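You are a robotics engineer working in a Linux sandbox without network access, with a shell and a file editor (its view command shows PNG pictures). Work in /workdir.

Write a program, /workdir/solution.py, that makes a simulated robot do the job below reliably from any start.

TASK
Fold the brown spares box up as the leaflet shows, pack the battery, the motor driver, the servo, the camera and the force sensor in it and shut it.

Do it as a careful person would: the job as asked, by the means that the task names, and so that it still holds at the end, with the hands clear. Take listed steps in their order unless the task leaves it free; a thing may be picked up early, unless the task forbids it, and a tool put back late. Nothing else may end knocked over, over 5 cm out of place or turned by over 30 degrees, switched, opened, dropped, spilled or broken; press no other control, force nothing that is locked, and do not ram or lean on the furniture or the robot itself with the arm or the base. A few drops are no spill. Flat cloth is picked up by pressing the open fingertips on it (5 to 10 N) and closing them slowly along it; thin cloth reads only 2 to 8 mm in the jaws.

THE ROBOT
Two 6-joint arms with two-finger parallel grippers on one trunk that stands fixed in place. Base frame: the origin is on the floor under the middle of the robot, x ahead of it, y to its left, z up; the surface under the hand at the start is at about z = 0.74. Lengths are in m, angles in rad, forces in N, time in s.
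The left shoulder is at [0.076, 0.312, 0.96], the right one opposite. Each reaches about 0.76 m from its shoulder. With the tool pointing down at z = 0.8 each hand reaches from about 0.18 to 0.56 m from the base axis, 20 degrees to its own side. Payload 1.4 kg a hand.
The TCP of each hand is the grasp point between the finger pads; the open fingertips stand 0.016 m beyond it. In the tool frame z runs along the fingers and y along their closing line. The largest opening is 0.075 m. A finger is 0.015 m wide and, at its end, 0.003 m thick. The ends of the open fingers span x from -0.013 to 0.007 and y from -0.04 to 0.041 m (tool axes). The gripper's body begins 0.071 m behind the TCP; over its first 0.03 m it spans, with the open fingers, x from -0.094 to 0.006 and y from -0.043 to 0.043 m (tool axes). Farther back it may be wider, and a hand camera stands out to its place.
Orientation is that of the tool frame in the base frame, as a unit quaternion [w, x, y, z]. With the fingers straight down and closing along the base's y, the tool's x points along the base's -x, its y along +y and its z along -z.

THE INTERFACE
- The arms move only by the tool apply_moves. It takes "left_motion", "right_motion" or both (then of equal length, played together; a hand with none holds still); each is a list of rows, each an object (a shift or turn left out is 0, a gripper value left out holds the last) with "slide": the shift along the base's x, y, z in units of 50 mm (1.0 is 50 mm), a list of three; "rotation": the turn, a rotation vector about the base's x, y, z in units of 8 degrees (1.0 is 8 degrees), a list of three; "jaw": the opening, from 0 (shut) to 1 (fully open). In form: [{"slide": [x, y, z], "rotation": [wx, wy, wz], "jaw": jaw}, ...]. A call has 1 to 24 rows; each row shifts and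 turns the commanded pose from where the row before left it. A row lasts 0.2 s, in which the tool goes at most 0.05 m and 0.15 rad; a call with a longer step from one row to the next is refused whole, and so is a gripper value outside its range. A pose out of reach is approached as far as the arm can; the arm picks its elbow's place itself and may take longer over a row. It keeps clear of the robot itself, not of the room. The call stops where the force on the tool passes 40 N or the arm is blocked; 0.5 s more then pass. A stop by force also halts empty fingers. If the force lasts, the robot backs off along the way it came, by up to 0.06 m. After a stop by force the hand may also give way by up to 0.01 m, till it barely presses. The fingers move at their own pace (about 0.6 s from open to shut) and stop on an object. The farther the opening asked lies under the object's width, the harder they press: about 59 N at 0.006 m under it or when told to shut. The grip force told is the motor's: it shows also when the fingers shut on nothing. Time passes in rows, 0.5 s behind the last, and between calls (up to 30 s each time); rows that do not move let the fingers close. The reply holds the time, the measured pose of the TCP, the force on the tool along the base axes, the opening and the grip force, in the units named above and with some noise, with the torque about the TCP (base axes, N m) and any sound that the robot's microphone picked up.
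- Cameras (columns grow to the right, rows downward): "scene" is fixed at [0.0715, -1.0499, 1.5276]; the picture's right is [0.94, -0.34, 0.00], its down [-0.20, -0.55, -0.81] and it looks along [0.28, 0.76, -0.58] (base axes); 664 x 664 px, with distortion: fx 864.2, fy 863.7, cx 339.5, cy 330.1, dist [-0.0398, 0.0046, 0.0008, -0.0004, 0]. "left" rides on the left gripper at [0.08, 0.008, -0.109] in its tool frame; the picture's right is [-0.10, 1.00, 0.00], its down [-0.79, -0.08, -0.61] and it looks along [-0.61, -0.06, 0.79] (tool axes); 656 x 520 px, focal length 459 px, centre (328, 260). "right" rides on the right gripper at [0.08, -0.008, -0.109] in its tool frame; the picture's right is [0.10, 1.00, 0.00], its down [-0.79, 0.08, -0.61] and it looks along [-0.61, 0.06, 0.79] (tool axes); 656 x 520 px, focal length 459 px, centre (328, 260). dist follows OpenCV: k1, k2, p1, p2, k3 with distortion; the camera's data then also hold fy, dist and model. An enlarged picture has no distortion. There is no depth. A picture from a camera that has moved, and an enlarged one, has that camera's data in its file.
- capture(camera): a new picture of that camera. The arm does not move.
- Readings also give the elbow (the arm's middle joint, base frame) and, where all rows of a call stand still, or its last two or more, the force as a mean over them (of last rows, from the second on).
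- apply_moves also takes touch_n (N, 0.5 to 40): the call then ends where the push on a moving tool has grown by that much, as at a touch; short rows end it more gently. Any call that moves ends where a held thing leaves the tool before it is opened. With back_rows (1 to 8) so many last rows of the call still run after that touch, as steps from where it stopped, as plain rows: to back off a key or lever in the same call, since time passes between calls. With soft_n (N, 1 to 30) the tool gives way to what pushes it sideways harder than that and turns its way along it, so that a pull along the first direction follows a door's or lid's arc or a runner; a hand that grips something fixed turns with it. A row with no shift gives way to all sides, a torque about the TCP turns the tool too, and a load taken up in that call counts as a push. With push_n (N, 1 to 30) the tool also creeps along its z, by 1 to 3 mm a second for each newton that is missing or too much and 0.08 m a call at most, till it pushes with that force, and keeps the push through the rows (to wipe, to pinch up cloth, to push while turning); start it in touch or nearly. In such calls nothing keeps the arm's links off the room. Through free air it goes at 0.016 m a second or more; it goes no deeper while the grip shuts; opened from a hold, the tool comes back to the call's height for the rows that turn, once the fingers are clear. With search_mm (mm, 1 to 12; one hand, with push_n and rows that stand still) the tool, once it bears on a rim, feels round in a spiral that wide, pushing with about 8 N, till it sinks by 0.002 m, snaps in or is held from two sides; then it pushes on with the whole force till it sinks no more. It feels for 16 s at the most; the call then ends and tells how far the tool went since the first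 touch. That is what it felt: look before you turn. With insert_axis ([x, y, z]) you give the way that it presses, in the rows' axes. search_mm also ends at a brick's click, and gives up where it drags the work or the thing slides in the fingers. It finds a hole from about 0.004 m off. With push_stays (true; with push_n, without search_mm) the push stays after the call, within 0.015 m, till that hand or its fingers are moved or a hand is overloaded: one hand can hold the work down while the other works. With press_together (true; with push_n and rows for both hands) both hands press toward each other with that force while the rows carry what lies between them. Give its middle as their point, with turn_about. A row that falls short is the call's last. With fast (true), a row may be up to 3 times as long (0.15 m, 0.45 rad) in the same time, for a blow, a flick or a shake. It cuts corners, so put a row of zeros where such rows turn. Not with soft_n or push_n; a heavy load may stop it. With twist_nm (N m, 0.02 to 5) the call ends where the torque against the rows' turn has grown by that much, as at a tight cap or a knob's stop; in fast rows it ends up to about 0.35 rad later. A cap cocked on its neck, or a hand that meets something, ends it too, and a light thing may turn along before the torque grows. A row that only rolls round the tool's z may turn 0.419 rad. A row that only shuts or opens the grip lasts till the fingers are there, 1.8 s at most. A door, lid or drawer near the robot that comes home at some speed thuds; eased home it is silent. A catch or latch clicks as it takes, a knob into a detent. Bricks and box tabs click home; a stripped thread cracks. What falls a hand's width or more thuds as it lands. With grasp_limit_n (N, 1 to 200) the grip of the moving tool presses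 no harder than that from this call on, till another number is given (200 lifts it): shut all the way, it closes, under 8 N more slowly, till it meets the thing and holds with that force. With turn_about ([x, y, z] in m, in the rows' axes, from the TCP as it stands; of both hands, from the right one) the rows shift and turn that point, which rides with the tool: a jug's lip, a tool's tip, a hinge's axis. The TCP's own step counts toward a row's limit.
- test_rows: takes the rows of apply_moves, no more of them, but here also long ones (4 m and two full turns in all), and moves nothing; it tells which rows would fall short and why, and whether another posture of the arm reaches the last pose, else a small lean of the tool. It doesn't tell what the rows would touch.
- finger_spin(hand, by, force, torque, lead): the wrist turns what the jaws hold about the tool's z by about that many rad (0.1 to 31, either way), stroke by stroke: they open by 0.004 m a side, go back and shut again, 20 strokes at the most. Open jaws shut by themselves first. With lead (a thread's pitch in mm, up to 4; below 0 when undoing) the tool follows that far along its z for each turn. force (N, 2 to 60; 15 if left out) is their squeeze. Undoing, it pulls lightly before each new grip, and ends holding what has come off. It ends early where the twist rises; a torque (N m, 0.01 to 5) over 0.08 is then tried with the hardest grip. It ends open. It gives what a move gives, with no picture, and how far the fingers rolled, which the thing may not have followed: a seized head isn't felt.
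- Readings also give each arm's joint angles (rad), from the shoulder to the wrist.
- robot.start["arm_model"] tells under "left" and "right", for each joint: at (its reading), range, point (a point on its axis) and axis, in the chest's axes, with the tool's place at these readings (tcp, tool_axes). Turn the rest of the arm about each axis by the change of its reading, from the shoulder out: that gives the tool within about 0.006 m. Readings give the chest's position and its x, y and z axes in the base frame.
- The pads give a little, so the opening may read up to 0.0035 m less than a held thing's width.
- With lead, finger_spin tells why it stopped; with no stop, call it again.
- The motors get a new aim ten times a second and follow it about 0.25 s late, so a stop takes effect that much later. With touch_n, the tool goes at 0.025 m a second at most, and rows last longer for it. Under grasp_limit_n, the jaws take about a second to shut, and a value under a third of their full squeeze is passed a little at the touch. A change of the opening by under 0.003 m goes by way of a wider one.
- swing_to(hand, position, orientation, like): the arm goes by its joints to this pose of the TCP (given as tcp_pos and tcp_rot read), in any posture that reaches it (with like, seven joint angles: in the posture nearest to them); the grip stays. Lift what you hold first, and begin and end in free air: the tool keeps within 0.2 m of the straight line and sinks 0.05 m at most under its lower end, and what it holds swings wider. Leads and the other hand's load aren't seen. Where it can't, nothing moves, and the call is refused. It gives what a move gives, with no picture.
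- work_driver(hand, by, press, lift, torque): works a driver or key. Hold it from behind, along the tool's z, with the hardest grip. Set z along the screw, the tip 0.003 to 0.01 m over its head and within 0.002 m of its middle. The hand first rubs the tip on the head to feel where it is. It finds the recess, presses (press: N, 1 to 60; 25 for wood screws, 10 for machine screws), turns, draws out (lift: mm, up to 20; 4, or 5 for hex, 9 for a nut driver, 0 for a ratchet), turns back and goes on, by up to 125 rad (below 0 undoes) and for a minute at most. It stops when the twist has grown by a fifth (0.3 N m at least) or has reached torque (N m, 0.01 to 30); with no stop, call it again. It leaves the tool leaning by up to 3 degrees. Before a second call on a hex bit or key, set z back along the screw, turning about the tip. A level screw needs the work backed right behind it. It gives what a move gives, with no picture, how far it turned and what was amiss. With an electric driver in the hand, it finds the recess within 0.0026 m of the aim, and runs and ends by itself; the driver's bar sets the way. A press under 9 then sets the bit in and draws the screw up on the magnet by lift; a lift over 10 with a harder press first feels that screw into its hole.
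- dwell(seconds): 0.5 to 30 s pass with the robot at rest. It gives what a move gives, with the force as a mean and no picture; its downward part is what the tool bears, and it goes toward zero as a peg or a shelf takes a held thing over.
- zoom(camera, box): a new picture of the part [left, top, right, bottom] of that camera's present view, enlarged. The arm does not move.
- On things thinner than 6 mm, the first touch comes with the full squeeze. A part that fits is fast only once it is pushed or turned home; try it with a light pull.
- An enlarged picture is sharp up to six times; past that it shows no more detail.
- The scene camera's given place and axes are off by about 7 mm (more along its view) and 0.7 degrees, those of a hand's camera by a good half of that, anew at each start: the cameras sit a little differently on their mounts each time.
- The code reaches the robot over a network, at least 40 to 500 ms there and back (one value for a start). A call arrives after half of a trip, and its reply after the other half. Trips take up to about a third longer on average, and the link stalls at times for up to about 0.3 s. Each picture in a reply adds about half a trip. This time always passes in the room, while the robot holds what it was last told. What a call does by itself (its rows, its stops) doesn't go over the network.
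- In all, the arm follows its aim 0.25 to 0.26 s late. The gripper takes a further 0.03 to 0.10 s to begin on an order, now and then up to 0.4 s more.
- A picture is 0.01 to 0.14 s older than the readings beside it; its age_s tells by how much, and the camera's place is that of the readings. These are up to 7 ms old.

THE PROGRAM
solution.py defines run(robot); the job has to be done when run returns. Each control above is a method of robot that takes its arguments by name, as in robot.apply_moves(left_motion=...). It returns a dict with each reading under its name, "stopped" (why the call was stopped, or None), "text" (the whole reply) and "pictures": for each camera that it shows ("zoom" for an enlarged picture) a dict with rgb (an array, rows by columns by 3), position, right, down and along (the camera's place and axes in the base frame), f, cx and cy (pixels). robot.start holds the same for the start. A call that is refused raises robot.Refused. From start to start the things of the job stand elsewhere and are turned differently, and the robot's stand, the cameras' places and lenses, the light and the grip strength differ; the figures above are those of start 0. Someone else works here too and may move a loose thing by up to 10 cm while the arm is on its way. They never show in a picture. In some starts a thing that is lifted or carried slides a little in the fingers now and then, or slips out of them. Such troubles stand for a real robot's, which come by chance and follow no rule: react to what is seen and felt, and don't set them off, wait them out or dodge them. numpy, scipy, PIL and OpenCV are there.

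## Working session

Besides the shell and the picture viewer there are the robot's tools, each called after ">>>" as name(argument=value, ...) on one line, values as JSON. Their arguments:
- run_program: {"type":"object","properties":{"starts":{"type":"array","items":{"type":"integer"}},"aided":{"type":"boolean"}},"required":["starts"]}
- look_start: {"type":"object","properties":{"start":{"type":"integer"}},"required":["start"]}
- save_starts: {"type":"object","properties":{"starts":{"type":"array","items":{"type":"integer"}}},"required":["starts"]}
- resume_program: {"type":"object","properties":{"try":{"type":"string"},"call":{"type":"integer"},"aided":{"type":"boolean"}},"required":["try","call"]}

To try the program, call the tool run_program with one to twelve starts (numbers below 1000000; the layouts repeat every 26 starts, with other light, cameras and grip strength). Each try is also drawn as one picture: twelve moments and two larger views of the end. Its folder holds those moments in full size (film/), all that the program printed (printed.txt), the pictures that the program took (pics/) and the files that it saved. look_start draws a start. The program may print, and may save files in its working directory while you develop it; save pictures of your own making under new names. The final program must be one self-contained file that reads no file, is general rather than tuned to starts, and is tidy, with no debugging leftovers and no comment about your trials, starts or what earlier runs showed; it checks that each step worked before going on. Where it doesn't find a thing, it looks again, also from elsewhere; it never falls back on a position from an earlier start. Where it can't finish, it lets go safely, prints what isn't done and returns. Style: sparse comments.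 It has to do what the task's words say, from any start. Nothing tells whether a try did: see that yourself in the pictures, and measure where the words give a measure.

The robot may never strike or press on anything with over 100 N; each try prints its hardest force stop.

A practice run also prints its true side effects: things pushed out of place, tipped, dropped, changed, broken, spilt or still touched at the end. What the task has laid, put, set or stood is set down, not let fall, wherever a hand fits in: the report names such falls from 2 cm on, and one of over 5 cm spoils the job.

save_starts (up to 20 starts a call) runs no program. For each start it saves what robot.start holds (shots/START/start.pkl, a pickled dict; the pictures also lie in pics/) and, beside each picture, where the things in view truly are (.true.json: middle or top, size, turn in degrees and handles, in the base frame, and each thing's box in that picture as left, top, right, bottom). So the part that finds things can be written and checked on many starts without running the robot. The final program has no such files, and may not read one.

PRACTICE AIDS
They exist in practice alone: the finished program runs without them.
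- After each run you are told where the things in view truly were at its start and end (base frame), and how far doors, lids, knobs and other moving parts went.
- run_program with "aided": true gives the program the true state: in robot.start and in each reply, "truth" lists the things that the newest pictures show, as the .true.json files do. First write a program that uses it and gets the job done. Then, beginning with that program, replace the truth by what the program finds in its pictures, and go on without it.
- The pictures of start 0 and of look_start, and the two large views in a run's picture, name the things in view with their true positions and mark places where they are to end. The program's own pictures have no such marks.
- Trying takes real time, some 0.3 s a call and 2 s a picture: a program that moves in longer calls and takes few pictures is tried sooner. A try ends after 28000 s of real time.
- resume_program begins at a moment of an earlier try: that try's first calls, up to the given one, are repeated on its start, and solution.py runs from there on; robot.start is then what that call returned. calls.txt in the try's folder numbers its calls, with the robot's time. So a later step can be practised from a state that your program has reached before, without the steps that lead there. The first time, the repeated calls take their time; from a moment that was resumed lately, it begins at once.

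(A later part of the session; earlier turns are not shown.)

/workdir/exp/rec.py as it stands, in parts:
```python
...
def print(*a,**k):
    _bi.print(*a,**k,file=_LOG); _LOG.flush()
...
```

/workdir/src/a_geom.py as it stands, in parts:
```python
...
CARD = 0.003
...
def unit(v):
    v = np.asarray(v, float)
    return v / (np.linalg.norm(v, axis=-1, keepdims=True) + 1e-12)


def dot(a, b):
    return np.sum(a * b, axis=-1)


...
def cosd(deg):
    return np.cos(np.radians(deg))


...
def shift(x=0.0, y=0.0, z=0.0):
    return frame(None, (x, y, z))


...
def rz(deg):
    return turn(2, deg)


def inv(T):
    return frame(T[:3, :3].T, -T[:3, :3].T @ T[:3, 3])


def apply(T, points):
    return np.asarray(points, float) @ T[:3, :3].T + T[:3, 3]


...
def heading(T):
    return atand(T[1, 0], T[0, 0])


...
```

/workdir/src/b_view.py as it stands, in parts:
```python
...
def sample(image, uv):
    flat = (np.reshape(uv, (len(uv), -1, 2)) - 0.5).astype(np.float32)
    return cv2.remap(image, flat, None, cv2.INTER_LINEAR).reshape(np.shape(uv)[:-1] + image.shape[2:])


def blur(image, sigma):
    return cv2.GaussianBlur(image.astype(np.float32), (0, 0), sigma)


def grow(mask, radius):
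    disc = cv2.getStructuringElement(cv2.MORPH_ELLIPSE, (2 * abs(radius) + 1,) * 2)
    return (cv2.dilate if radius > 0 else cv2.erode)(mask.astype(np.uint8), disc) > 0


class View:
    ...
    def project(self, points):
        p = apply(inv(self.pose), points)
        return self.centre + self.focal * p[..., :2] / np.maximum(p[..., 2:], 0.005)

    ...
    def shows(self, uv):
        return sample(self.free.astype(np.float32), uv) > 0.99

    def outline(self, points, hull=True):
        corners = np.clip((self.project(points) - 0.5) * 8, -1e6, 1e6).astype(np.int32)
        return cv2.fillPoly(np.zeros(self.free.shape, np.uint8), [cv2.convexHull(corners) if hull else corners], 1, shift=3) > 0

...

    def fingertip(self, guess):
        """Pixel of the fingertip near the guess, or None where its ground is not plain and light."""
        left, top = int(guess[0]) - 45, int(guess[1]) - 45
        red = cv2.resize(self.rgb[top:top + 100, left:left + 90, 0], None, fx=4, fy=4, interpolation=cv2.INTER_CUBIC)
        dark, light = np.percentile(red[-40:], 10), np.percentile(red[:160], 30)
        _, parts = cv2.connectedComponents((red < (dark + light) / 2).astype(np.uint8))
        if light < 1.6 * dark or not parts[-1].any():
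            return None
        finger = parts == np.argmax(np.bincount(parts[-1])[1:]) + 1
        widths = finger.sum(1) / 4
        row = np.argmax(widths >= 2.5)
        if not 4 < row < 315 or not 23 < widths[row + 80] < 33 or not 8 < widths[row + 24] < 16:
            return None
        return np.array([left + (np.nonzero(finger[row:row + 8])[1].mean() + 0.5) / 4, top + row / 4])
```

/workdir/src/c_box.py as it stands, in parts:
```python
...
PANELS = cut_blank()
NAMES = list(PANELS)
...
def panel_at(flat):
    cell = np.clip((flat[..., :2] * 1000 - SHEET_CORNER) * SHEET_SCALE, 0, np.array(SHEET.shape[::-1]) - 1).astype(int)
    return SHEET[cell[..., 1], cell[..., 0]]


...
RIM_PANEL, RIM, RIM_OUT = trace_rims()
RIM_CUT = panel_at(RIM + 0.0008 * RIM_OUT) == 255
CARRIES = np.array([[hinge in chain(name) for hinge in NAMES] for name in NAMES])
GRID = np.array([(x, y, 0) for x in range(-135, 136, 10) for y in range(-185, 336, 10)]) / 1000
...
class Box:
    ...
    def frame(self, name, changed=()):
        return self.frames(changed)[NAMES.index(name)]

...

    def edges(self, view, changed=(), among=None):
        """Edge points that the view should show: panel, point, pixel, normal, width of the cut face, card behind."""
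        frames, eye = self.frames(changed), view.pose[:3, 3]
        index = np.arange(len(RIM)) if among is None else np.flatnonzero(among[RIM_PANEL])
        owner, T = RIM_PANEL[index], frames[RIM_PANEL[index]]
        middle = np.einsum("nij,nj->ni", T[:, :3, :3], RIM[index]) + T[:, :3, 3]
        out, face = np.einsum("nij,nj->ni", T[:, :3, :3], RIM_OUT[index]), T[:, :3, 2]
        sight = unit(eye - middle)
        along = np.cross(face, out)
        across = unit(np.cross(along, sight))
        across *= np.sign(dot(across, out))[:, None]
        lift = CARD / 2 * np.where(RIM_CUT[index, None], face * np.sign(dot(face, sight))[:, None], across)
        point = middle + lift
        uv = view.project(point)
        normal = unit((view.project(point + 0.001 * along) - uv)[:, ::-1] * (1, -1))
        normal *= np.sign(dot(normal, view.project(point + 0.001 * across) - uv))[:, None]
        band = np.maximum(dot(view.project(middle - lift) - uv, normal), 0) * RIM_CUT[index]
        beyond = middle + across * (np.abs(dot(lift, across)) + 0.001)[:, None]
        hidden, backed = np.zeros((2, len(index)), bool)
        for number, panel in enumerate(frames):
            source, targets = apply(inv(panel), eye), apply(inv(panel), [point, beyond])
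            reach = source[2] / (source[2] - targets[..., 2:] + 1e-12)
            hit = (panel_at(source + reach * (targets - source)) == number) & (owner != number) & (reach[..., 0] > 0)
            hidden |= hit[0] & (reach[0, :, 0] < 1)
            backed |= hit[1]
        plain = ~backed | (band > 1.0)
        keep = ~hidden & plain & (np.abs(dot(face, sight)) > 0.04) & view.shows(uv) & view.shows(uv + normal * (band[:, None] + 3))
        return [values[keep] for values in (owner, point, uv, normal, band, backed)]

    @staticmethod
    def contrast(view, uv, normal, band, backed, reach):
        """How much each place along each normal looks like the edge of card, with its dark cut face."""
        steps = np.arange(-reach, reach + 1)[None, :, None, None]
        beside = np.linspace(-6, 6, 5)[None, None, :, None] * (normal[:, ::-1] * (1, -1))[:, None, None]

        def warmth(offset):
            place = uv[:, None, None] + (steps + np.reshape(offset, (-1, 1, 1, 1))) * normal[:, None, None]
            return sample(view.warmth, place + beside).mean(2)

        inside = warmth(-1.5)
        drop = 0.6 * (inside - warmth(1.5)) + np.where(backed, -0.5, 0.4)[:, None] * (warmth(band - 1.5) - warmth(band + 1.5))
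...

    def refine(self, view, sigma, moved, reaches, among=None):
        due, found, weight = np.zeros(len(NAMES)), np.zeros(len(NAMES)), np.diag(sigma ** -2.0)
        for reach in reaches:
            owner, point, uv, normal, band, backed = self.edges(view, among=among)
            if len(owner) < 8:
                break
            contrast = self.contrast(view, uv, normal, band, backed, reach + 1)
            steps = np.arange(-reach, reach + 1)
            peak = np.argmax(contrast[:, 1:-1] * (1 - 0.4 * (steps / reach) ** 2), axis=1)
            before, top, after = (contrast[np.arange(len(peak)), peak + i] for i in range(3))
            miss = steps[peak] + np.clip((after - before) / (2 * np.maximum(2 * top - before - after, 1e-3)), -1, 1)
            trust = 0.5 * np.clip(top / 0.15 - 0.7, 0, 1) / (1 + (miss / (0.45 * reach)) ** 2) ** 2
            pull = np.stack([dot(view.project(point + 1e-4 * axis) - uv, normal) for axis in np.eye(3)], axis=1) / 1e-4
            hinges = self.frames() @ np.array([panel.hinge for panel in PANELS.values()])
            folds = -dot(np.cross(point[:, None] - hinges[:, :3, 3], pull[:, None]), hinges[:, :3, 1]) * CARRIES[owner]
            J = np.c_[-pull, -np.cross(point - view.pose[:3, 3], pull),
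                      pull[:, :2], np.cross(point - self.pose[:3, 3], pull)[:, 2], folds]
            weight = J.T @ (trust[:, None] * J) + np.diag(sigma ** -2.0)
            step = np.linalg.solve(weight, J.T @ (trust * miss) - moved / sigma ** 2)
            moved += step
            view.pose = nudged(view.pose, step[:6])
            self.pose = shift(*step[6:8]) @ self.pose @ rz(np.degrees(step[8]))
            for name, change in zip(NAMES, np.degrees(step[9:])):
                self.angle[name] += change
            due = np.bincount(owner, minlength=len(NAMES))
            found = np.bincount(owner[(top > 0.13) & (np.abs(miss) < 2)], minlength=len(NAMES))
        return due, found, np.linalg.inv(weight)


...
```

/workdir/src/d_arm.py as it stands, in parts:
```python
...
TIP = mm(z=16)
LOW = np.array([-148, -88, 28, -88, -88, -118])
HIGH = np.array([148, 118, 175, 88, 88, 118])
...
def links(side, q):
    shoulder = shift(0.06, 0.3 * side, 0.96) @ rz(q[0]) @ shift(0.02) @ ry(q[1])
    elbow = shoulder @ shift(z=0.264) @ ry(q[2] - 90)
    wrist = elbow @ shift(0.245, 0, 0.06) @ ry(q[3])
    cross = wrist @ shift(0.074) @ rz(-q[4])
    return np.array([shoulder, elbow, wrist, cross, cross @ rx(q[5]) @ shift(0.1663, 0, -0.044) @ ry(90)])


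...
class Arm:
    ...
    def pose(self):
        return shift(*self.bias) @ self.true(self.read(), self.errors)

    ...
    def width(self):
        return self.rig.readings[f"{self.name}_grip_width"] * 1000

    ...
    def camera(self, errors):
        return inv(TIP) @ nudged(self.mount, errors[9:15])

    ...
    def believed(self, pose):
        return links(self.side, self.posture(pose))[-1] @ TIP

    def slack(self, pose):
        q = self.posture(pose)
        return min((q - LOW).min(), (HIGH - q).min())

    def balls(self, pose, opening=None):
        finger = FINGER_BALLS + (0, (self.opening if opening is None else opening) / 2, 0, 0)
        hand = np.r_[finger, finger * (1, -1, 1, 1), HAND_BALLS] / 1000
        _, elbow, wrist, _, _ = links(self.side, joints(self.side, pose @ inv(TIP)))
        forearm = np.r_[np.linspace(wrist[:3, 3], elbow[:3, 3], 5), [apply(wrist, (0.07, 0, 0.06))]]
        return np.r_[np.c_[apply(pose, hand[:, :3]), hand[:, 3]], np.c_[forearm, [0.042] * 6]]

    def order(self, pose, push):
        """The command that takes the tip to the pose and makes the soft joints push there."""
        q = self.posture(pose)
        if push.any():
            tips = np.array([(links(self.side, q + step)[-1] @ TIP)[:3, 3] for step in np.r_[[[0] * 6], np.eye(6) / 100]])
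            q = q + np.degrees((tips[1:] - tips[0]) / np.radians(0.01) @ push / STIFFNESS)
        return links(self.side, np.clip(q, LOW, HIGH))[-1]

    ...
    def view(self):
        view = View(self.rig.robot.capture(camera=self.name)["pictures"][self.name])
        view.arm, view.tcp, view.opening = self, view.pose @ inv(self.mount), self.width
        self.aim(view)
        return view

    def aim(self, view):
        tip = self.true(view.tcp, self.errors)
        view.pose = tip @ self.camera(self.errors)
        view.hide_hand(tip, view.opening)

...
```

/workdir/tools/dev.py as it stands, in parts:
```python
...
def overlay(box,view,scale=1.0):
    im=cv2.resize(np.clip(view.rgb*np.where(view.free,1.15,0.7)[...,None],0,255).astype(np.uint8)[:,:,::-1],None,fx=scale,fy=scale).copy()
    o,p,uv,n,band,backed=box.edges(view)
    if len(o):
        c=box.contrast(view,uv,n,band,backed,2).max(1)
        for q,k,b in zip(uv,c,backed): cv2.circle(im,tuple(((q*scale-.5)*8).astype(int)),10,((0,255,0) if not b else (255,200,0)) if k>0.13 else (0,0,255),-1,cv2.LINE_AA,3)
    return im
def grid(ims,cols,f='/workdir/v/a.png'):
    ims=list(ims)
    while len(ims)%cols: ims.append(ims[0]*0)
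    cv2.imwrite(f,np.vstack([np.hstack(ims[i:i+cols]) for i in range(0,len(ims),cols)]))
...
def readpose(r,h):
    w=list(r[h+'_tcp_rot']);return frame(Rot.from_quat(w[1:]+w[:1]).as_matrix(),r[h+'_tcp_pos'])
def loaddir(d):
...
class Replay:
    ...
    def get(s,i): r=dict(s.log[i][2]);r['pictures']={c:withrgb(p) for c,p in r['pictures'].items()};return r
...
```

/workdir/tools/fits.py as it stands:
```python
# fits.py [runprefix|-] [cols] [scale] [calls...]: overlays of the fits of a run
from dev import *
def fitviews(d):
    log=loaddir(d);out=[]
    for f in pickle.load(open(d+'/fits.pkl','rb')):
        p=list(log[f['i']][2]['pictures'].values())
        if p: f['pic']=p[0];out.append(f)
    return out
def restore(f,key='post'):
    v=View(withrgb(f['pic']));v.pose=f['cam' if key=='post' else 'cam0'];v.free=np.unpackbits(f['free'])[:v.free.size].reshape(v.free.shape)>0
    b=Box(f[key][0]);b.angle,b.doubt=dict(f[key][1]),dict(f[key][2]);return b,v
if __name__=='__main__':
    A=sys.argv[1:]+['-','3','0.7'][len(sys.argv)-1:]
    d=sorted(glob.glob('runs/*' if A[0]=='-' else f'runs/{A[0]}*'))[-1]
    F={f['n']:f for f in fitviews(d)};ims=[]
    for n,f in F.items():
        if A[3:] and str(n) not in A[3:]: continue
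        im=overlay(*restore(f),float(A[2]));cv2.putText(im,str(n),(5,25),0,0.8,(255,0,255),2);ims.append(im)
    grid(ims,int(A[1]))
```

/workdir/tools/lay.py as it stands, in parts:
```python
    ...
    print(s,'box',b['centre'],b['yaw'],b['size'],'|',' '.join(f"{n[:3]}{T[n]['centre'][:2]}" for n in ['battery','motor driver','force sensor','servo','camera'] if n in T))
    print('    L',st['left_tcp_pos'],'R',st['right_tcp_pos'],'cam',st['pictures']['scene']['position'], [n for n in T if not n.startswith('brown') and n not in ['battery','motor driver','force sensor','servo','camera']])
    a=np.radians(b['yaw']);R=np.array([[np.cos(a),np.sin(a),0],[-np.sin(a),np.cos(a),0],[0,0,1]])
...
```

View /workdir/v/a.png

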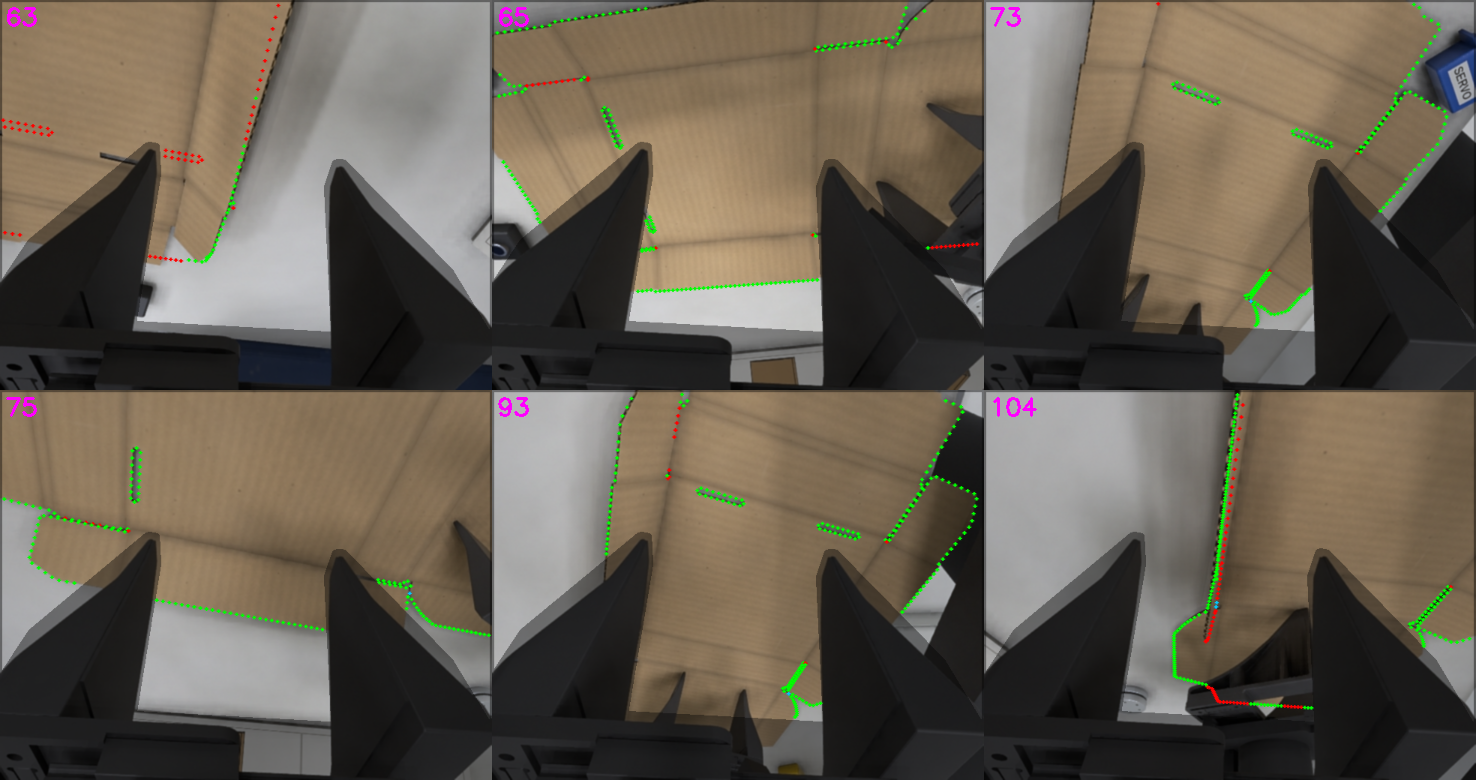

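```bash
cd /workdir && ./py <<'E'
from fits import *
for (d,n) in [('044_start4',75),('044_start4',93),('044_start7',55),('044_start7',57),('044_start7',24)]:
    d=glob.glob(f'runs/{d}*')[0];f={f['n']:f for f in fitviews(d)}[n];b,v=restore(f)
    for name in NAMES[1:]:
        P=PANELS[name]
        if 'ear' in name: continue
        xs=np.arange(-8,8.1,1);ys=np.arange(-60,60,3)
        pts=np.array([[apply(b.frame(name if x>0 else P.parent)@P.hinge,np.array([x,y,1.5])/1000) for y in ys[[0,-1]]] for x in xs])
        pts=np.linspace(pts[:,0],pts[:,1],40,axis=1)
        uv=v.project(pts);ok=v.shows(uv).all(0)&(sample(v.level,uv)>70).all(0)
        if ok.sum()>12:
            L=np.log(sample(v.level,uv)[:,ok]).mean(1);print(n,f'{name:11s}{b.angle[name]:3.0f}',*[f'{x:3.0f}' for x in 100*(L-L[8])])
print([(d[5:8],len({f['n'] for f in fitviews(d)})) for d in sorted(glob.glob('runs/*')) if os.path.exists(d+'/fits.pkl')])
E
```

```text
75 wall top     0  11  11  12  11  10   7   4  -0   0   4   6   7   6   3  -1  -3   2
75 inner wall   0   3   3   7   9  10   9   7   3   0   5   8  10  12  13  13  13  13
75 back wall   -0  14  14  12  10   7   5   3   0   0   4   7   8   9   9  10  10  11
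75 lid         -0  16  16  14  11   8   6   4   2   0   3   5   5   5   6   6   7   6
75 right side  45  12  11   9   6   2  -2  -6  -8   0  -1   5   8  12  16  19  20  21
93 front wall  -0  15  16  17  16  14  11   8   4   0   1   4   7  10  13  14  14  13
93 wall top     0  11  12  13  12  11   8   5   2   0   4   7   8   7   5   2  -1   3
93 inner wall   0   3   1   5   8   9   9   7   4   0   3   7  10  12  13  13  13  13
93 back wall   -0  11  11  10   8   5   3   1  -0   0   2   5   7   8   9   9  10  10
93 lid         -0  13  12  11   9   6   3   1  -0   0   1   3   4   5   6   7   7   7
57 back wall   -0  14  14  13  10   8   5   4   2   0   5   8  10  11  11  12  13  13
57 lid         -0  16  15  14  11   8   6   5   3   0   4   6   7   8  10  11  12  13
24 front wall  -0  13  15  15  14  12   9   6   1   0   2   5   7  10  12  14  13  12
24 back wall   -0  14  14  14  12  10   7   5   3   0  -1   3   6   7   8   8   9  10
24 lid         -0  12  12  12  11   8   5   4   2   0  -2   3   4   5   6   8   9  10
24 right side   0  10  10  10   8   6   4   1  -2   0   4   7   9  10  12  13  13  13
24 right wing   0  12  12  11   9   7   5   2  -1   0   3   6   8  10  11  12  12  12
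[('026', 0), ('027', 0), ('028', 5), ('029', 3), ('030', 6), ('031', 5), ('032', 3), ('033', 2), ('034', 7), ('035', 5), ('036', 1), ('037', 10), ('038', 2), ('039', 3), ('040', 3), ('041', 2), ('042', 0), ('043', 2), ('044', 22), ('044', 21)]
```

```bash
cd /workdir && cp -r src exp/src_044 && python3 - <<'E'
import re
s=open('src/c_box.py').read()
s=s.replace('''RIM_CUT = panel_at(RIM + 0.0008 * RIM_OUT) == 255
''','''RIM_NEXT = panel_at(RIM + 0.0008 * RIM_OUT)
RIM_CUT = RIM_NEXT == 255
''')
a=s.index('    def edges(self'); b=s.index('    def refine(self')
new='''    def edges(self, view, changed=(), among=None):
        """Edge points that the view should show: panel, point, pixel, normal, width in pixels, kind."""
        frames, eye = self.frames(changed), view.pose[:3, 3]
        index = np.arange(len(RIM)) if among is None else np.flatnonzero(among[RIM_PANEL])
        owner, T, cut = RIM_PANEL[index], frames[RIM_PANEL[index]], RIM_CUT[index]
        middle = np.einsum("nij,nj->ni", T[:, :3, :3], RIM[index]) + T[:, :3, 3]
        out, face = np.einsum("nij,nj->ni", T[:, :3, :3], RIM_OUT[index]), T[:, :3, 2]
        sight = unit(eye - middle)
        along, facing = np.cross(face, out), dot(face, sight)
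        across = unit(np.cross(along, sight))
        across *= np.sign(dot(across, out))[:, None]
        other = np.where(cut, owner, RIM_NEXT[index])
        scored = (other > owner) & (dot(face, frames[other, :3, 2]) > cosd(35)) & (facing > 0.3)
        lift = CARD / 2 * np.where((cut | scored)[:, None], face * np.sign(facing)[:, None], across)
        point = middle + lift
        uv = view.project(point)
        normal = unit((view.project(point + 0.001 * along) - uv)[:, ::-1] * (1, -1))
        normal *= np.sign(dot(normal, view.project(point + 0.001 * across) - uv))[:, None]
        far = np.where(cut[:, None], middle - lift, point + 0.004 * out * scored[:, None])
        band = np.maximum(dot(view.project(far) - uv, normal), 0)
        beyond = middle + across * (np.abs(dot(lift, across)) + 0.001)[:, None]
        hidden, backed = np.zeros((2, len(index)), bool)
        for number, panel in enumerate(frames):
            source, targets = apply(inv(panel), eye), apply(inv(panel), [point, beyond])
            reach = source[2] / (source[2] - targets[..., 2:] + 1e-12)
            hit = (panel_at(source + reach * (targets - source)) == number) & (owner != number) & (reach[..., 0] > 0)
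            hidden |= hit[0] & (reach[0, :, 0] < 1)
            backed |= hit[1]
        kind = np.where(scored, SCORED, np.where(backed, ON_CARD, OUTLINE))
        keep = ~hidden & (~backed | (band > 1.0)) & ((np.abs(facing) > 0.04) | (band > 3))
        keep &= view.shows(uv) & view.shows(uv + normal * (band[:, None] + 3))
        return [values[keep] for values in (owner, point, uv, normal, band, kind)]

    @staticmethod
    def contrast(view, uv, normal, band, kind, reach):
        """How much each place along each normal looks like a scored line, or like an edge with its dark cut face."""
        steps = np.arange(-reach, reach + 1)[None, :, None, None]
        beside = np.linspace(-6, 6, 5)[None, None, :, None] * (normal[:, ::-1] * (1, -1))[:, None, None]

        def read(image, offset):
            place = uv[:, None, None] + (steps + np.reshape(offset, (-1, 1, 1, 1))) * normal[:, None, None]
            return sample(image, place + beside).mean(2)

        inside, face, end, outside = (read(view.warmth, offset) for offset in (-1.5, 1.5, band - 1.5, band + 1.5))
        drop = 0.6 * (inside - face) + np.where(kind == ON_CARD, -0.5, 0.4)[:, None] * (end - outside)
        left, middle, right = (read(view.level, offset) for offset in (-band, 0, band))
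        valley = np.minimum((left + right) / 2 - middle, 2 * (np.minimum(left, right) - middle)) / (middle + 1)
        shown = view.shows(uv[:, None] + steps[..., 0] * normal[:, None])
        return shown * np.where((kind == SCORED)[:, None], 2.8 * valley * (inside > 14) * (valley < 0.2), drop / (np.maximum(inside, 0) + 15))

    def sure(self):
        return CARRIES @ np.array([self.doubt[name] > 2.5 for name in NAMES]) == 0

    def search_pose(self, view, spread, swing):
        _, point, _, normal, _, kind = self.edges(view, among=self.sure())
        if len(kind) < 10:
            return
        card = blur(view.brown & view.free, 4) / (blur(view.free, 4) + 1e-3)
        slope = -10 * np.dstack(np.gradient(card)[::-1]) * view.free[..., None]
        dark = cv2.morphologyEx(blur(np.log(view.level), 2.5), cv2.MORPH_BLACKHAT, np.ones((21, 21), np.uint8))
        features = np.dstack([slope, np.clip(dark / 0.06 - 0.4, 0, 0.8) * (card > 0.6) * view.free]).astype(np.float32)
        due = np.c_[normal * (kind == OUTLINE)[:, None], np.where(kind == OUTLINE, 0.5, 1)]
        steps = np.arange(-int(spread / 0.003), int(spread / 0.003) + 1) * 0.003
        moves = np.array([(x, y, 0) for x in steps for y in steps])
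        best, few = (0, self.pose), slice(None, None, 1 + len(kind) // 150)
        for yaw in np.arange(-int(swing / 1.5), int(swing / 1.5) + 1) * 1.5:
            turned = apply(self.pose @ rz(yaw) @ inv(self.pose), point[few])
            score = dot(sample(features, view.project(turned + moves[:, None])), due[few]).sum(1)
            score *= 1 - 0.1 * dot(moves, moves) / spread ** 2 - 0.1 * (yaw / swing) ** 2
            if score.max() > best[0]:
                best = (score.max(), shift(*moves[score.argmax()]) @ self.pose @ rz(yaw))
        self.pose = best[1]

    def search_angle(self, view, name):
        """Tries all angles of a doubtful crease, with a slight preference for the expected one."""
        expected, number = self.angle[name], NAMES.index(name)
        tried = np.arange(-40 if "ear" in name else -6, 135, 2.0)
        if name == "wall top" or self.doubt[name] < 5:
            tried = expected + np.arange(-3, 3.1, 0.25) * self.doubt[name]
        scores = -0.25 * np.log1p(((tried - expected) / self.doubt[name]) ** 2 / 2)
        for i, angle in enumerate(tried):
            owner, _, *edge = self.edges(view, {name: angle}, CARRIES[:, number])
            if len(owner):
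                seen = np.clip(self.contrast(view, *edge, 3).max(1), 0, 0.3) - 0.15
                scores[i] += np.where(owner == number, seen, np.maximum(seen, 0))[edge[3] != SCORED].sum()
        self.angle[name] = tried[np.argmax(scores)]

    def fit(self, view, spread=0.02, swing=6, camera=(0.002, 0.4), reaches=(12, 8, 5, 4, 3, 3)):
        """Fits box and camera to the view. Returns, for each panel, how many edge points were due and found."""
        if spread > 0.004:
            self.search_pose(view, spread, swing)
        doubts = np.array([self.doubt[name] for name in NAMES])
        sigma = np.r_[[camera[0]] * 3, np.radians([camera[1]] * 3), spread, spread, np.radians(np.r_[swing, doubts])]
        moved = np.zeros(len(sigma))
        if doubts.max() > 2.5:
            self.refine(view, sigma, moved, reaches[:3], self.sure())
            for name in NAMES:
                if self.doubt[name] > 2.5:
                    self.search_angle(view, name)
        due, found, view.covariance = self.refine(view, sigma, moved, reaches)
        for name, doubt in zip(NAMES, np.degrees(np.sqrt(np.diag(view.covariance)[9:]))):
            self.doubt[name] = min(self.doubt[name], max(doubt, 1.0))
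        return due, found

    def silhouette(self, view):
        shape = np.zeros(view.free.shape, bool)
        for panel, T in zip(PANELS.values(), self.frames()):
            for z in (-CARD / 2, CARD / 2):
                shape |= view.outline(apply(T, np.insert(panel.outline / 1000, 2, z, axis=1)), hull=False)
        return shape

    def track(self, view, spread, swing):
        """Fits to the view, searching more widely if need be. Returns whether the fit is to be believed."""
        before, tries = (self.pose, view.pose, dict(self.angle), dict(self.doubt)), []
        _, patches = cv2.connectedComponents(grow(view.brown, -2).astype(np.uint8))
        for reach, turning, floor in ((spread, swing, 0), (max(spread, 0.05), max(swing, 12), 0), (0.03, 8, 10)):
            self.pose, view.pose, self.angle = before[0], before[1], dict(before[2])
            self.doubt = {name: max(doubt, floor * (doubt > 0.5)) for name, doubt in before[3].items()}
            due, found = self.fit(view, reach, turning)
            shape, bare = self.silhouette(view), (np.abs(view.tint) < 0.12) & (view.level > 100)
            wrong = grow(view.free & np.where(shape, bare, (patches > 0) & np.isin(patches, patches[shape])), -3).sum() / 4000
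            score = found.sum() / (due.sum() + 5) - min(wrong, 0.25)
            view.score = score, wrong
            seen = found @ CARRIES >= np.maximum(6, 0.55 * due @ CARRIES)
            tries.append((score - 0.02 * len(tries), seen, self.pose, view.pose, self.angle, self.doubt))
            if score > 0.72:
                break
        score, seen, *state = max(tries, key=lambda entry: entry[0])
        view.score = score, len(tries)
        self.pose, view.pose, self.angle, self.doubt = state if score > 0.52 else before
        for name, shown in zip(NAMES, seen & (score > 0.52)):
            if shown and self.doubt[name] < 5:
                self.unseen.discard(name)
            elif name != "wall top":
                self.angle[name], self.doubt[name] = before[2][name], before[3][name]
        return score > 0.52

'''
s=s[:a]+new+s[b:]
s=s.replace('''            owner, point, uv, normal, band, backed = self.edges(view, among=among)''','''            owner, point, uv, normal, band, kind = self.edges(view, among=among)''')
s=s.replace('''self.contrast(view, uv, normal, band, backed, reach + 1)''','''self.contrast(view, uv, normal, band, kind, reach + 1)''')
s=s.replace('''            trust = 0.5 * np.clip(top''','''            trust = np.where(kind == SCORED, 0.25, 0.5) * np.clip(top''')
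s=s.replace('''(np.abs(miss) < 2)], minlength''','''(np.abs(miss) < 2 + (kind == SCORED))], minlength''')
open('src/c_box.py','w').write(s)
s=open('src/b_view.py').read()
s=s.replace('''    def fingertip(self''','''    def hide(self, balls):
        covered = np.zeros(self.free.shape, np.uint8)
        for ball, depth in zip(balls, apply(inv(self.pose), balls[:, :3])[:, 2]):
            pixel = self.project(ball[:3])
            if depth > 0.03 and np.abs(pixel).max() < 3000:
                cv2.circle(covered, tuple(map(int, pixel)), int(self.focal[0] * (1.2 * ball[3] + 0.003) / depth), 1, -1)
        self.free &= covered == 0

    def fingertip(self''')
open('src/b_view.py','w').write(s)
s=open('src/d_arm.py').read()
s=s.replace('''        self.aim(view)
        return view
''','''        self.aim(view)
        mate = self.rig.other(self)
        view.hide(mate.balls(mate.pose))
        return view
''')
s=s.replace('''        return min((q - LOW).min(), (HIGH - q).min())''','''        return min((q - LOW).min(), (HIGH - q).min(), (q[2] - LOW[2] - 5) / 2)''')
s=s.replace('''        return links(self.side, np.clip(q, LOW, HIGH))[-1]''','''        q[1] -= max(0, LOW[2] - q[2]) / 2
        return links(self.side, np.clip(q, LOW, HIGH))[-1]''')
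open('src/d_arm.py','w').write(s)
E
cat > tools/vt.py <<'E'
# vt.py prefixes... : re-runs the tracker on logged views
from fits import *
import time
def ab(n): return n if ' ' not in n else ''.join(w[0] for w in n.split())
def prep(f,log):
    b,v=restore(f,'pre');b.unseen={n for n in NAMES if b.doubt[n]>2.5}
    r=[l[2] for l in log[:f['i']+1] if 'left_tcp_pos' in l[2]][-1];cam=log[f['i']][1]['camera'];o='left' if cam=='right' else 'right'
    a=Arm.__new__(Arm);a.side=1 if o=='left' else -1;v.hide(a.balls(readpose(r,o)@TIP,r[o+'_grip_width']*1e3));return b,v
if __name__=='__main__':
  ims=[]
  for p in sys.argv[1:]:
    p,*only=p.split(':')
    for d in sorted(glob.glob(f'runs/{p}*')):
        if not os.path.exists(d+'/fits.pkl'): continue
        F={};log=loaddir(d)
        for f in fitviews(d): F.setdefault(f['n'],f)
        for n,f in F.items():
            if only and str(n) not in only: continue
            b,v=prep(f,log);un=set(b.unseen);t=time.time();ok=b.track(v,*(f['args'] or (0.012,4)));t=time.time()-t
            T=f['truth'];err={k:b.angle[k]-T[k] for k in NAMES[1:] if k in T and k not in b.unseen}
            bad=not ok or any(abs(e)>6 and k!='wall top' for k,e in err.items())
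            c=np.r_[np.array(f['box']['centre'][:2])*1e3,f['box']['yaw']]
            print(d[5:8],n,'BAD' if bad else '   ',f'{v.score[0]:.2f}/{v.score[1]} {t:.1f}s',*[f'{x:.0f}' for x in np.r_[b.pose[:2,3]*1e3,heading(b.pose)]-c],*[f"{ab(k)}={b.angle[k]:.0f}{'?' if k in b.unseen else ''}({T.get(k,0):.0f})" for k in NAMES[1:] if k in un or abs(err.get(k,0))>4])
            if bad or only: im=overlay(b,v,.6);cv2.putText(im,f'{d[5:8]} {n}',(5,25),0,0.8,(255,0,255),2);ims.append(im)
  if ims: grid(ims[:12],4)
E
./py tools/vt.py 044 043 041 040 039 037
```

```text
Traceback (most recent call last):
  File "/workdir/tools/vt.py", line 19, in <module>
    b,v=prep(f,log);un=set(b.unseen);t=time.time();ok=b.track(v,*(f['args'] or (0.012,4)));t=time.time()-t
                                                      ~~~~~~~^^^^^^^^^^^^^^^^^^^^^^^^^^^^^
  File "<string>", line 452, in track
  File "<string>", line 424, in fit
  File "<string>", line 388, in search_pose
  File "<string>", line 362, in edges
NameError: name 'SCORED' is not defined
```

```bash
cd /workdir && sed -i 's/^RIM_CUT = RIM_NEXT == 255/RIM_CUT = RIM_NEXT == 255\nOUTLINE, ON_CARD, SCORED = range(3)/' src/c_box.py && ./py tools/vt.py 044 043 041 040 039 037
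```

```text
044 18     0.59/3 0.4s 6 -3 -1
044 22     0.91/1 0.1s 3 -9 -1
044 27     0.95/1 0.2s -0 -10 -1 rs=8(6)
044 31 BAD 0.74/1 0.1s -0 -8 -1 rs=8(1)
044 37     0.85/1 0.2s -1 -11 -1 rs=26(28)
044 39     0.93/1 0.1s -3 -10 -1
044 44     0.92/1 0.2s -3 -8 -1 ls=7(5)
044 46     0.92/1 0.1s -3 -8 -1
044 52     0.91/1 0.2s -3 -10 -1 ls=26(25)
044 55     0.95/1 0.1s -3 -9 -1
044 63 BAD 0.22/3 1.7s 22 -10 7 rs=85?(46) rfe=-15?(1) rbe=-15?(1)
044 65 BAD 0.92/1 0.5s -1 -7 -1 rs=53(46) rfe=-15?(1) rbe=-15?(1)
044 71     0.84/1 0.5s -1 -8 -1 rs=44(46) rfe=-15?(1) rbe=1(1)
044 73     0.94/1 0.5s 1 -10 -1 rs=44(46) rfe=-0(1) rbe=-15?(1)
044 75     0.92/1 0.5s -3 -7 -1 rs=43(46) rfe=1(1) rbe=3(1)
044 81     0.85/1 0.5s -2 -8 -1 rs=46(49) rfe=-15?(1) rbe=-1(1)
044 83     0.93/1 0.6s -1 -10 -2 rs=47(49) rfe=-1(1) rbe=-15?(1)
044 85     0.91/1 0.5s -4 -7 -1 rs=46(49) rfe=1(1) rbe=-15?(1)
044 91     0.76/1 0.5s -2 -8 -2 rs=49(50) rfe=-15?(1) rbe=-15?(1)
044 93     0.94/1 0.6s -2 -8 -1 rs=47(50) rfe=0(0) rbe=-15?(1)
044 96     0.95/1 0.2s -5 -8 -2 rbe=-15?(1)
044 104     0.68/3 1.7s 3 -10 -1 rs=95?(80) rfe=-15?(-1) rbe=-15?(-1)
044 18     0.92/1 0.1s 1 6 2
044 24     0.96/1 0.1s 1 6 2
044 26     0.82/1 0.1s 6 7 2
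044 31     0.90/1 0.2s 6 7 2 rs=1(0)
044 33     0.90/1 0.1s 6 7 2
044 39     0.89/1 0.2s 5 7 2 rs=7(9)
044 41     0.86/1 0.1s 6 7 2 rs=7(9)
044 47     0.84/2 0.5s 6 7 2 rs=26(28)
044 49     0.95/1 0.1s 4 7 2
044 55     0.94/1 0.2s 5 7 2 ls=20(21)
044 57     0.95/1 0.1s 4 7 2
044 64     0.95/1 0.4s 1 7 2 rs=19(24) rfe=2(0) rbe=-15?(1)
044 66 BAD 0.77/1 0.5s 4 10 1 rs=35(24) rfe=-7(0) rbe=-39(1)
044 71     0.94/1 0.4s 1 7 2 rs=19(24) rfe=2(0) rbe=-15?(1)
044 73 BAD 0.78/1 0.5s 4 9 1 rs=36(24) rfe=-8(0) rbe=-41(1)
044 78     0.94/1 0.5s 1 7 2 rs=20(24) rfe=2(0) rbe=-15?(1)
044 80 BAD 0.88/1 0.5s 5 9 2 rs=83(24) rfe=-15?(0) rbe=-15?(1)
044 86     0.94/1 0.5s 1 7 2 rs=19(24) rfe=2(0) rbe=-15?(1)
044 88 BAD 0.88/1 0.5s 5 9 2 rs=83(24) rfe=-15?(0) rbe=-15?(1)
044 94     0.94/1 0.4s 1 8 2 rs=20(24) rfe=1(0) rbe=-15?(1)
044 96 BAD 0.76/1 0.5s 5 9 1 rs=35(24) rfe=-6(0) rbe=-38(1)
043 83     0.90/1 0.6s 6 7 2 rs=91(92) rfe=-30(-31) rbe=-15?(-31) ls=78?(80)
043 97     0.76/1 0.6s 7 9 2 rbe=-15?(-31) ls=95(95) lfe=-15?(-41) lbe=-41(-41)
041 122 BAD 0.93/1 0.2s 3 6 2 wt=11(20) iw=9(-1)
041 128     0.67/3 2.0s 3 5 2 fw=1(0) wt=21(24) iw=9(7)
040 122 BAD 0.93/1 0.2s 3 6 2 wt=11(20) iw=9(-1)
040 130     0.68/3 2.2s 3 5 2 fw=0(0) wt=20(23) iw=10(9)
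040 160 BAD 0.09/3 1.9s 3 6 2 fw=89?(52) wt=89?(29) iw=89?(69) rs=89?(78) rfe=89?(104) ls=89?(80) lfe=89?(100)
039 122 BAD 0.93/1 0.2s 3 6 2 wt=11(20) iw=9(-1)
039 129     0.66/3 2.3s 1 3 2 fw=14(13) wt=17(23) iw=14(10)
039 150 BAD 0.10/3 1.9s 2 5 2 fw=89?(52) wt=89?(30) iw=89?(69) rs=89?(78) rfe=89?(111) ls=89?(80) lfe=89?(107)
037 78     0.90/1 0.3s 2 4 2 rbe=75(76) ls=78?(80)
037 86     0.84/1 0.4s 5 6 2 ls=74(76) lbe=65?(76)
037 95     0.81/1 0.2s 7 6 2 rfe=65?(78)
037 100 BAD 0.84/1 0.2s 4 5 2 ls=72(78) lfe=65?(76)
037 103     0.95/1 0.2s 3 5 2 lfe=76(76)
037 108     0.91/1 0.2s 3 5 2 iw=-5(-2)
037 110     0.92/1 0.1s 3 5 2 iw=-6(-2)
037 115     0.93/1 0.2s 4 6 1 wt=8(13) iw=4(-0)
037 117     0.93/1 0.1s 4 6 1 wt=8(13) iw=4(-0)
037 122 BAD 0.92/1 0.2s 3 6 2 wt=11(20) iw=9(-1)
```

```bash
cd /workdir && ./py tools/vt.py 044_start4:31:63:65:104 044_start7:64:66:80 041:122:128 040:160 037:100:95 >/dev/null
```

```text
(no output)
```

View /workdir/v/a.png

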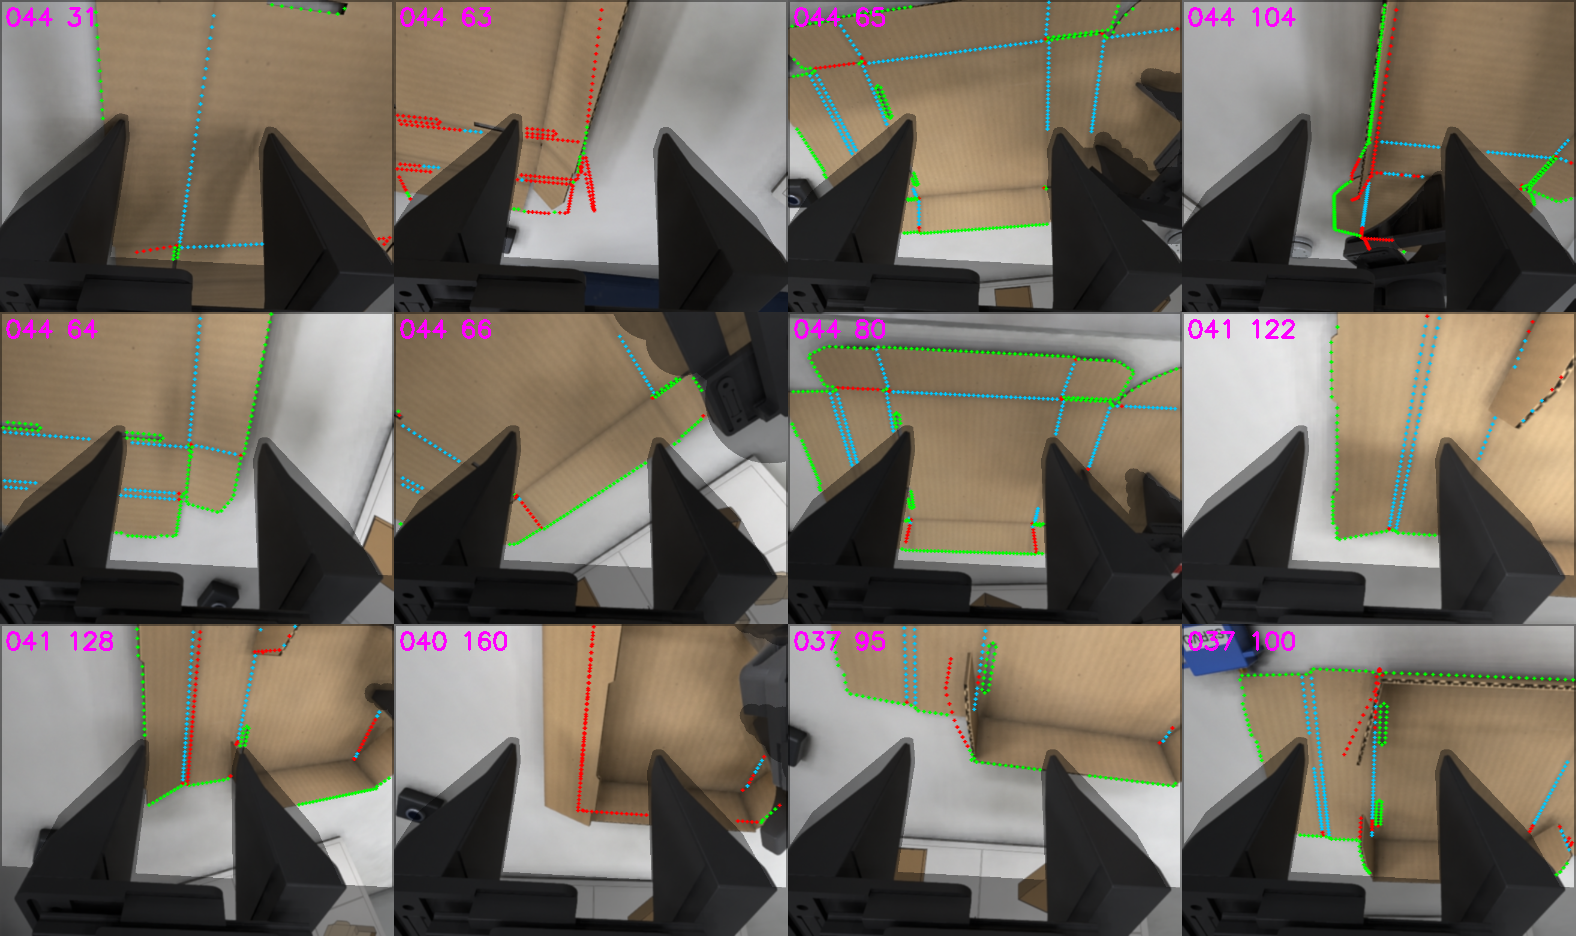

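```bash
cd /workdir && python3 - <<'E'
s=open('src/c_box.py').read()
s=s.replace('''        keep &= view.shows(uv) & view''','''        if among is not None:
            keep &= scored | among[other]
        keep &= view.shows(uv) & view''')
s=s.replace('''"""Tries all angles of a doubtful crease, with a slight preference for the expected one."""''','''"""Tries all angles of a doubtful crease and returns whether one of them stands out."""''')
s=s.replace('''        self.angle[name] = tried[np.argmax(scores)]
''','''        self.angle[name] = tried[np.argmax(scores)]
        return scores.max() > scores[np.abs(tried - self.angle[name]) > 13].max(initial=-9) + 0.6
''')
s=s.replace('''        moved = np.zeros(len(sigma))
        if doubts''','''        moved, view.ambiguous = np.zeros(len(sigma)), []
        if doubts''')
s=s.replace('''            for name in NAMES:
                if self.doubt[name] > 2.5:
                    self.search_angle(view, name)
''','''            view.ambiguous = [name for name in NAMES if self.doubt[name] > 2.5 and not self.search_angle(view, name)]
''')
s=s.replace('''0.55 * due @ CARRIES)
''','''0.5 * due @ CARRIES)
            seen &= ~np.isin(NAMES, view.ambiguous)
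''')
s=s.replace('''            elif name != "wall top":
                self.angle[name], self.doubt[name] = before[2][name], before[3][name]
''','''            else:
                self.doubt[name] = before[3][name]
                if abs(self.angle[name] - before[2][name]) > 2 * self.doubt[name]:
                    self.angle[name] = before[2][name]
''')
open('src/c_box.py','w').write(s)
E
./py tools/vt.py 044 043 041 039 037 | grep -E "BAD|\?"
```

```text
044 31 BAD 0.74/1 0.1s -0 -8 -1 rs=8(1)
044 63 BAD 0.22/3 1.7s 22 -10 7 rs=85?(46) rfe=-15?(1) rbe=-15?(1)
044 65     0.92/1 0.5s -1 -7 -1 rs=85?(46) rfe=-15?(1) rbe=-16?(1)
044 71     0.84/1 0.5s -1 -8 -1 rs=44(46) rfe=-3?(1) rbe=1(1)
044 73     0.94/1 0.5s 1 -10 -1 rs=44(46) rfe=-0(1) rbe=-16?(1)
044 75     0.92/1 0.5s -3 -7 -1 rs=88?(46) rfe=1(1) rbe=3(1)
044 81     0.85/1 0.5s -2 -8 -2 rs=46(49) rfe=-7?(1) rbe=-1(1)
044 83     0.93/1 0.5s -1 -10 -2 rs=47(49) rfe=-1(1) rbe=-16?(1)
044 85     0.91/1 0.5s -4 -7 -1 rs=90?(49) rfe=1(1) rbe=-16?(1)
044 91     0.78/1 0.5s -3 -8 -2 rs=48(50) rfe=-11?(1) rbe=-4?(1)
044 93     0.94/1 0.5s -2 -8 -1 rs=47(50) rfe=0(0) rbe=-16?(1)
044 96     0.95/1 0.2s -5 -8 -2 rbe=-15?(1)
044 104     0.78/1 0.4s -2 -8 -1 rs=79(80) rfe=-16?(-1) rbe=-1(-1)
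044 39     0.89/1 0.2s 5 7 2 rs=7?(9)
044 64     0.95/1 0.4s 1 7 2 rs=85?(24) rfe=2(0) rbe=-16?(1)
044 66 BAD 0.77/1 0.5s 4 10 1 rs=85?(24) rfe=-7?(0) rbe=-39(1)
044 71     0.94/1 0.4s 1 7 2 rs=88?(24) rfe=2(0) rbe=-16?(1)
044 73     0.78/1 0.4s 4 9 1 rs=88?(24) rfe=-8?(0) rbe=-15?(1)
044 78     0.94/1 0.4s 1 7 2 rs=90?(24) rfe=2(0) rbe=-16?(1)
044 80     0.88/1 0.5s 5 9 2 rs=83?(24) rfe=-15?(0) rbe=-15?(1)
044 86     0.94/1 0.4s 1 7 2 rs=92?(24) rfe=2(0) rbe=-16?(1)
044 88     0.88/1 0.5s 5 9 2 rs=83?(24) rfe=-15?(0) rbe=-14?(1)
044 94     0.94/1 0.4s 1 8 2 rs=95?(24) rfe=1(0) rbe=-16?(1)
044 96 BAD 0.76/1 0.4s 5 9 1 rs=35(24) rfe=-6?(0) rbe=-38(1)
043 83 BAD 0.82/1 0.5s 7 7 2 rs=83(92) rfe=-28(-31) rbe=-16?(-31) ls=71?(80)
043 97 BAD 0.67/3 2.0s 6 9 2 rbe=-30?(-31) ls=83(95) lfe=-16?(-41) lbe=-34?(-41)
041 122 BAD 0.93/1 0.2s 3 6 2 wt=11(20) iw=9(-1)
039 122 BAD 0.93/1 0.2s 3 6 2 wt=11(20) iw=9(-1)
039 150 BAD 0.49/3 1.8s 2 5 2 fw=89?(52) wt=89?(30) iw=89?(69) rs=89?(78) rfe=89?(111) ls=89?(80) lfe=89?(107)
037 78     0.89/1 0.3s 2 4 2 rbe=75(76) ls=78?(80)
037 86 BAD 0.83/1 0.3s 3 6 2 ls=67(76) lbe=1(76)
037 95     0.81/1 0.2s 7 6 2 rfe=75?(78)
037 100 BAD 0.84/1 0.2s 4 5 2 ls=72(78) lfe=65?(76)
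037 103     0.95/1 0.2s 3 5 2 lfe=76?(76)
037 122 BAD 0.92/1 0.2s 3 6 2 wt=11(20) iw=9(-1)
```

```bash
cd /workdir && sed -i 's/overlay(b,v,.6)/overlay(b,v,.8)/; s/grid(ims\[:12\],4)/grid(ims[:9],3)/' tools/vt.py && ./py tools/vt.py 043:83:97 037:86:103:100 044_start7:64 >/dev/null
```

```text
(no output)
```

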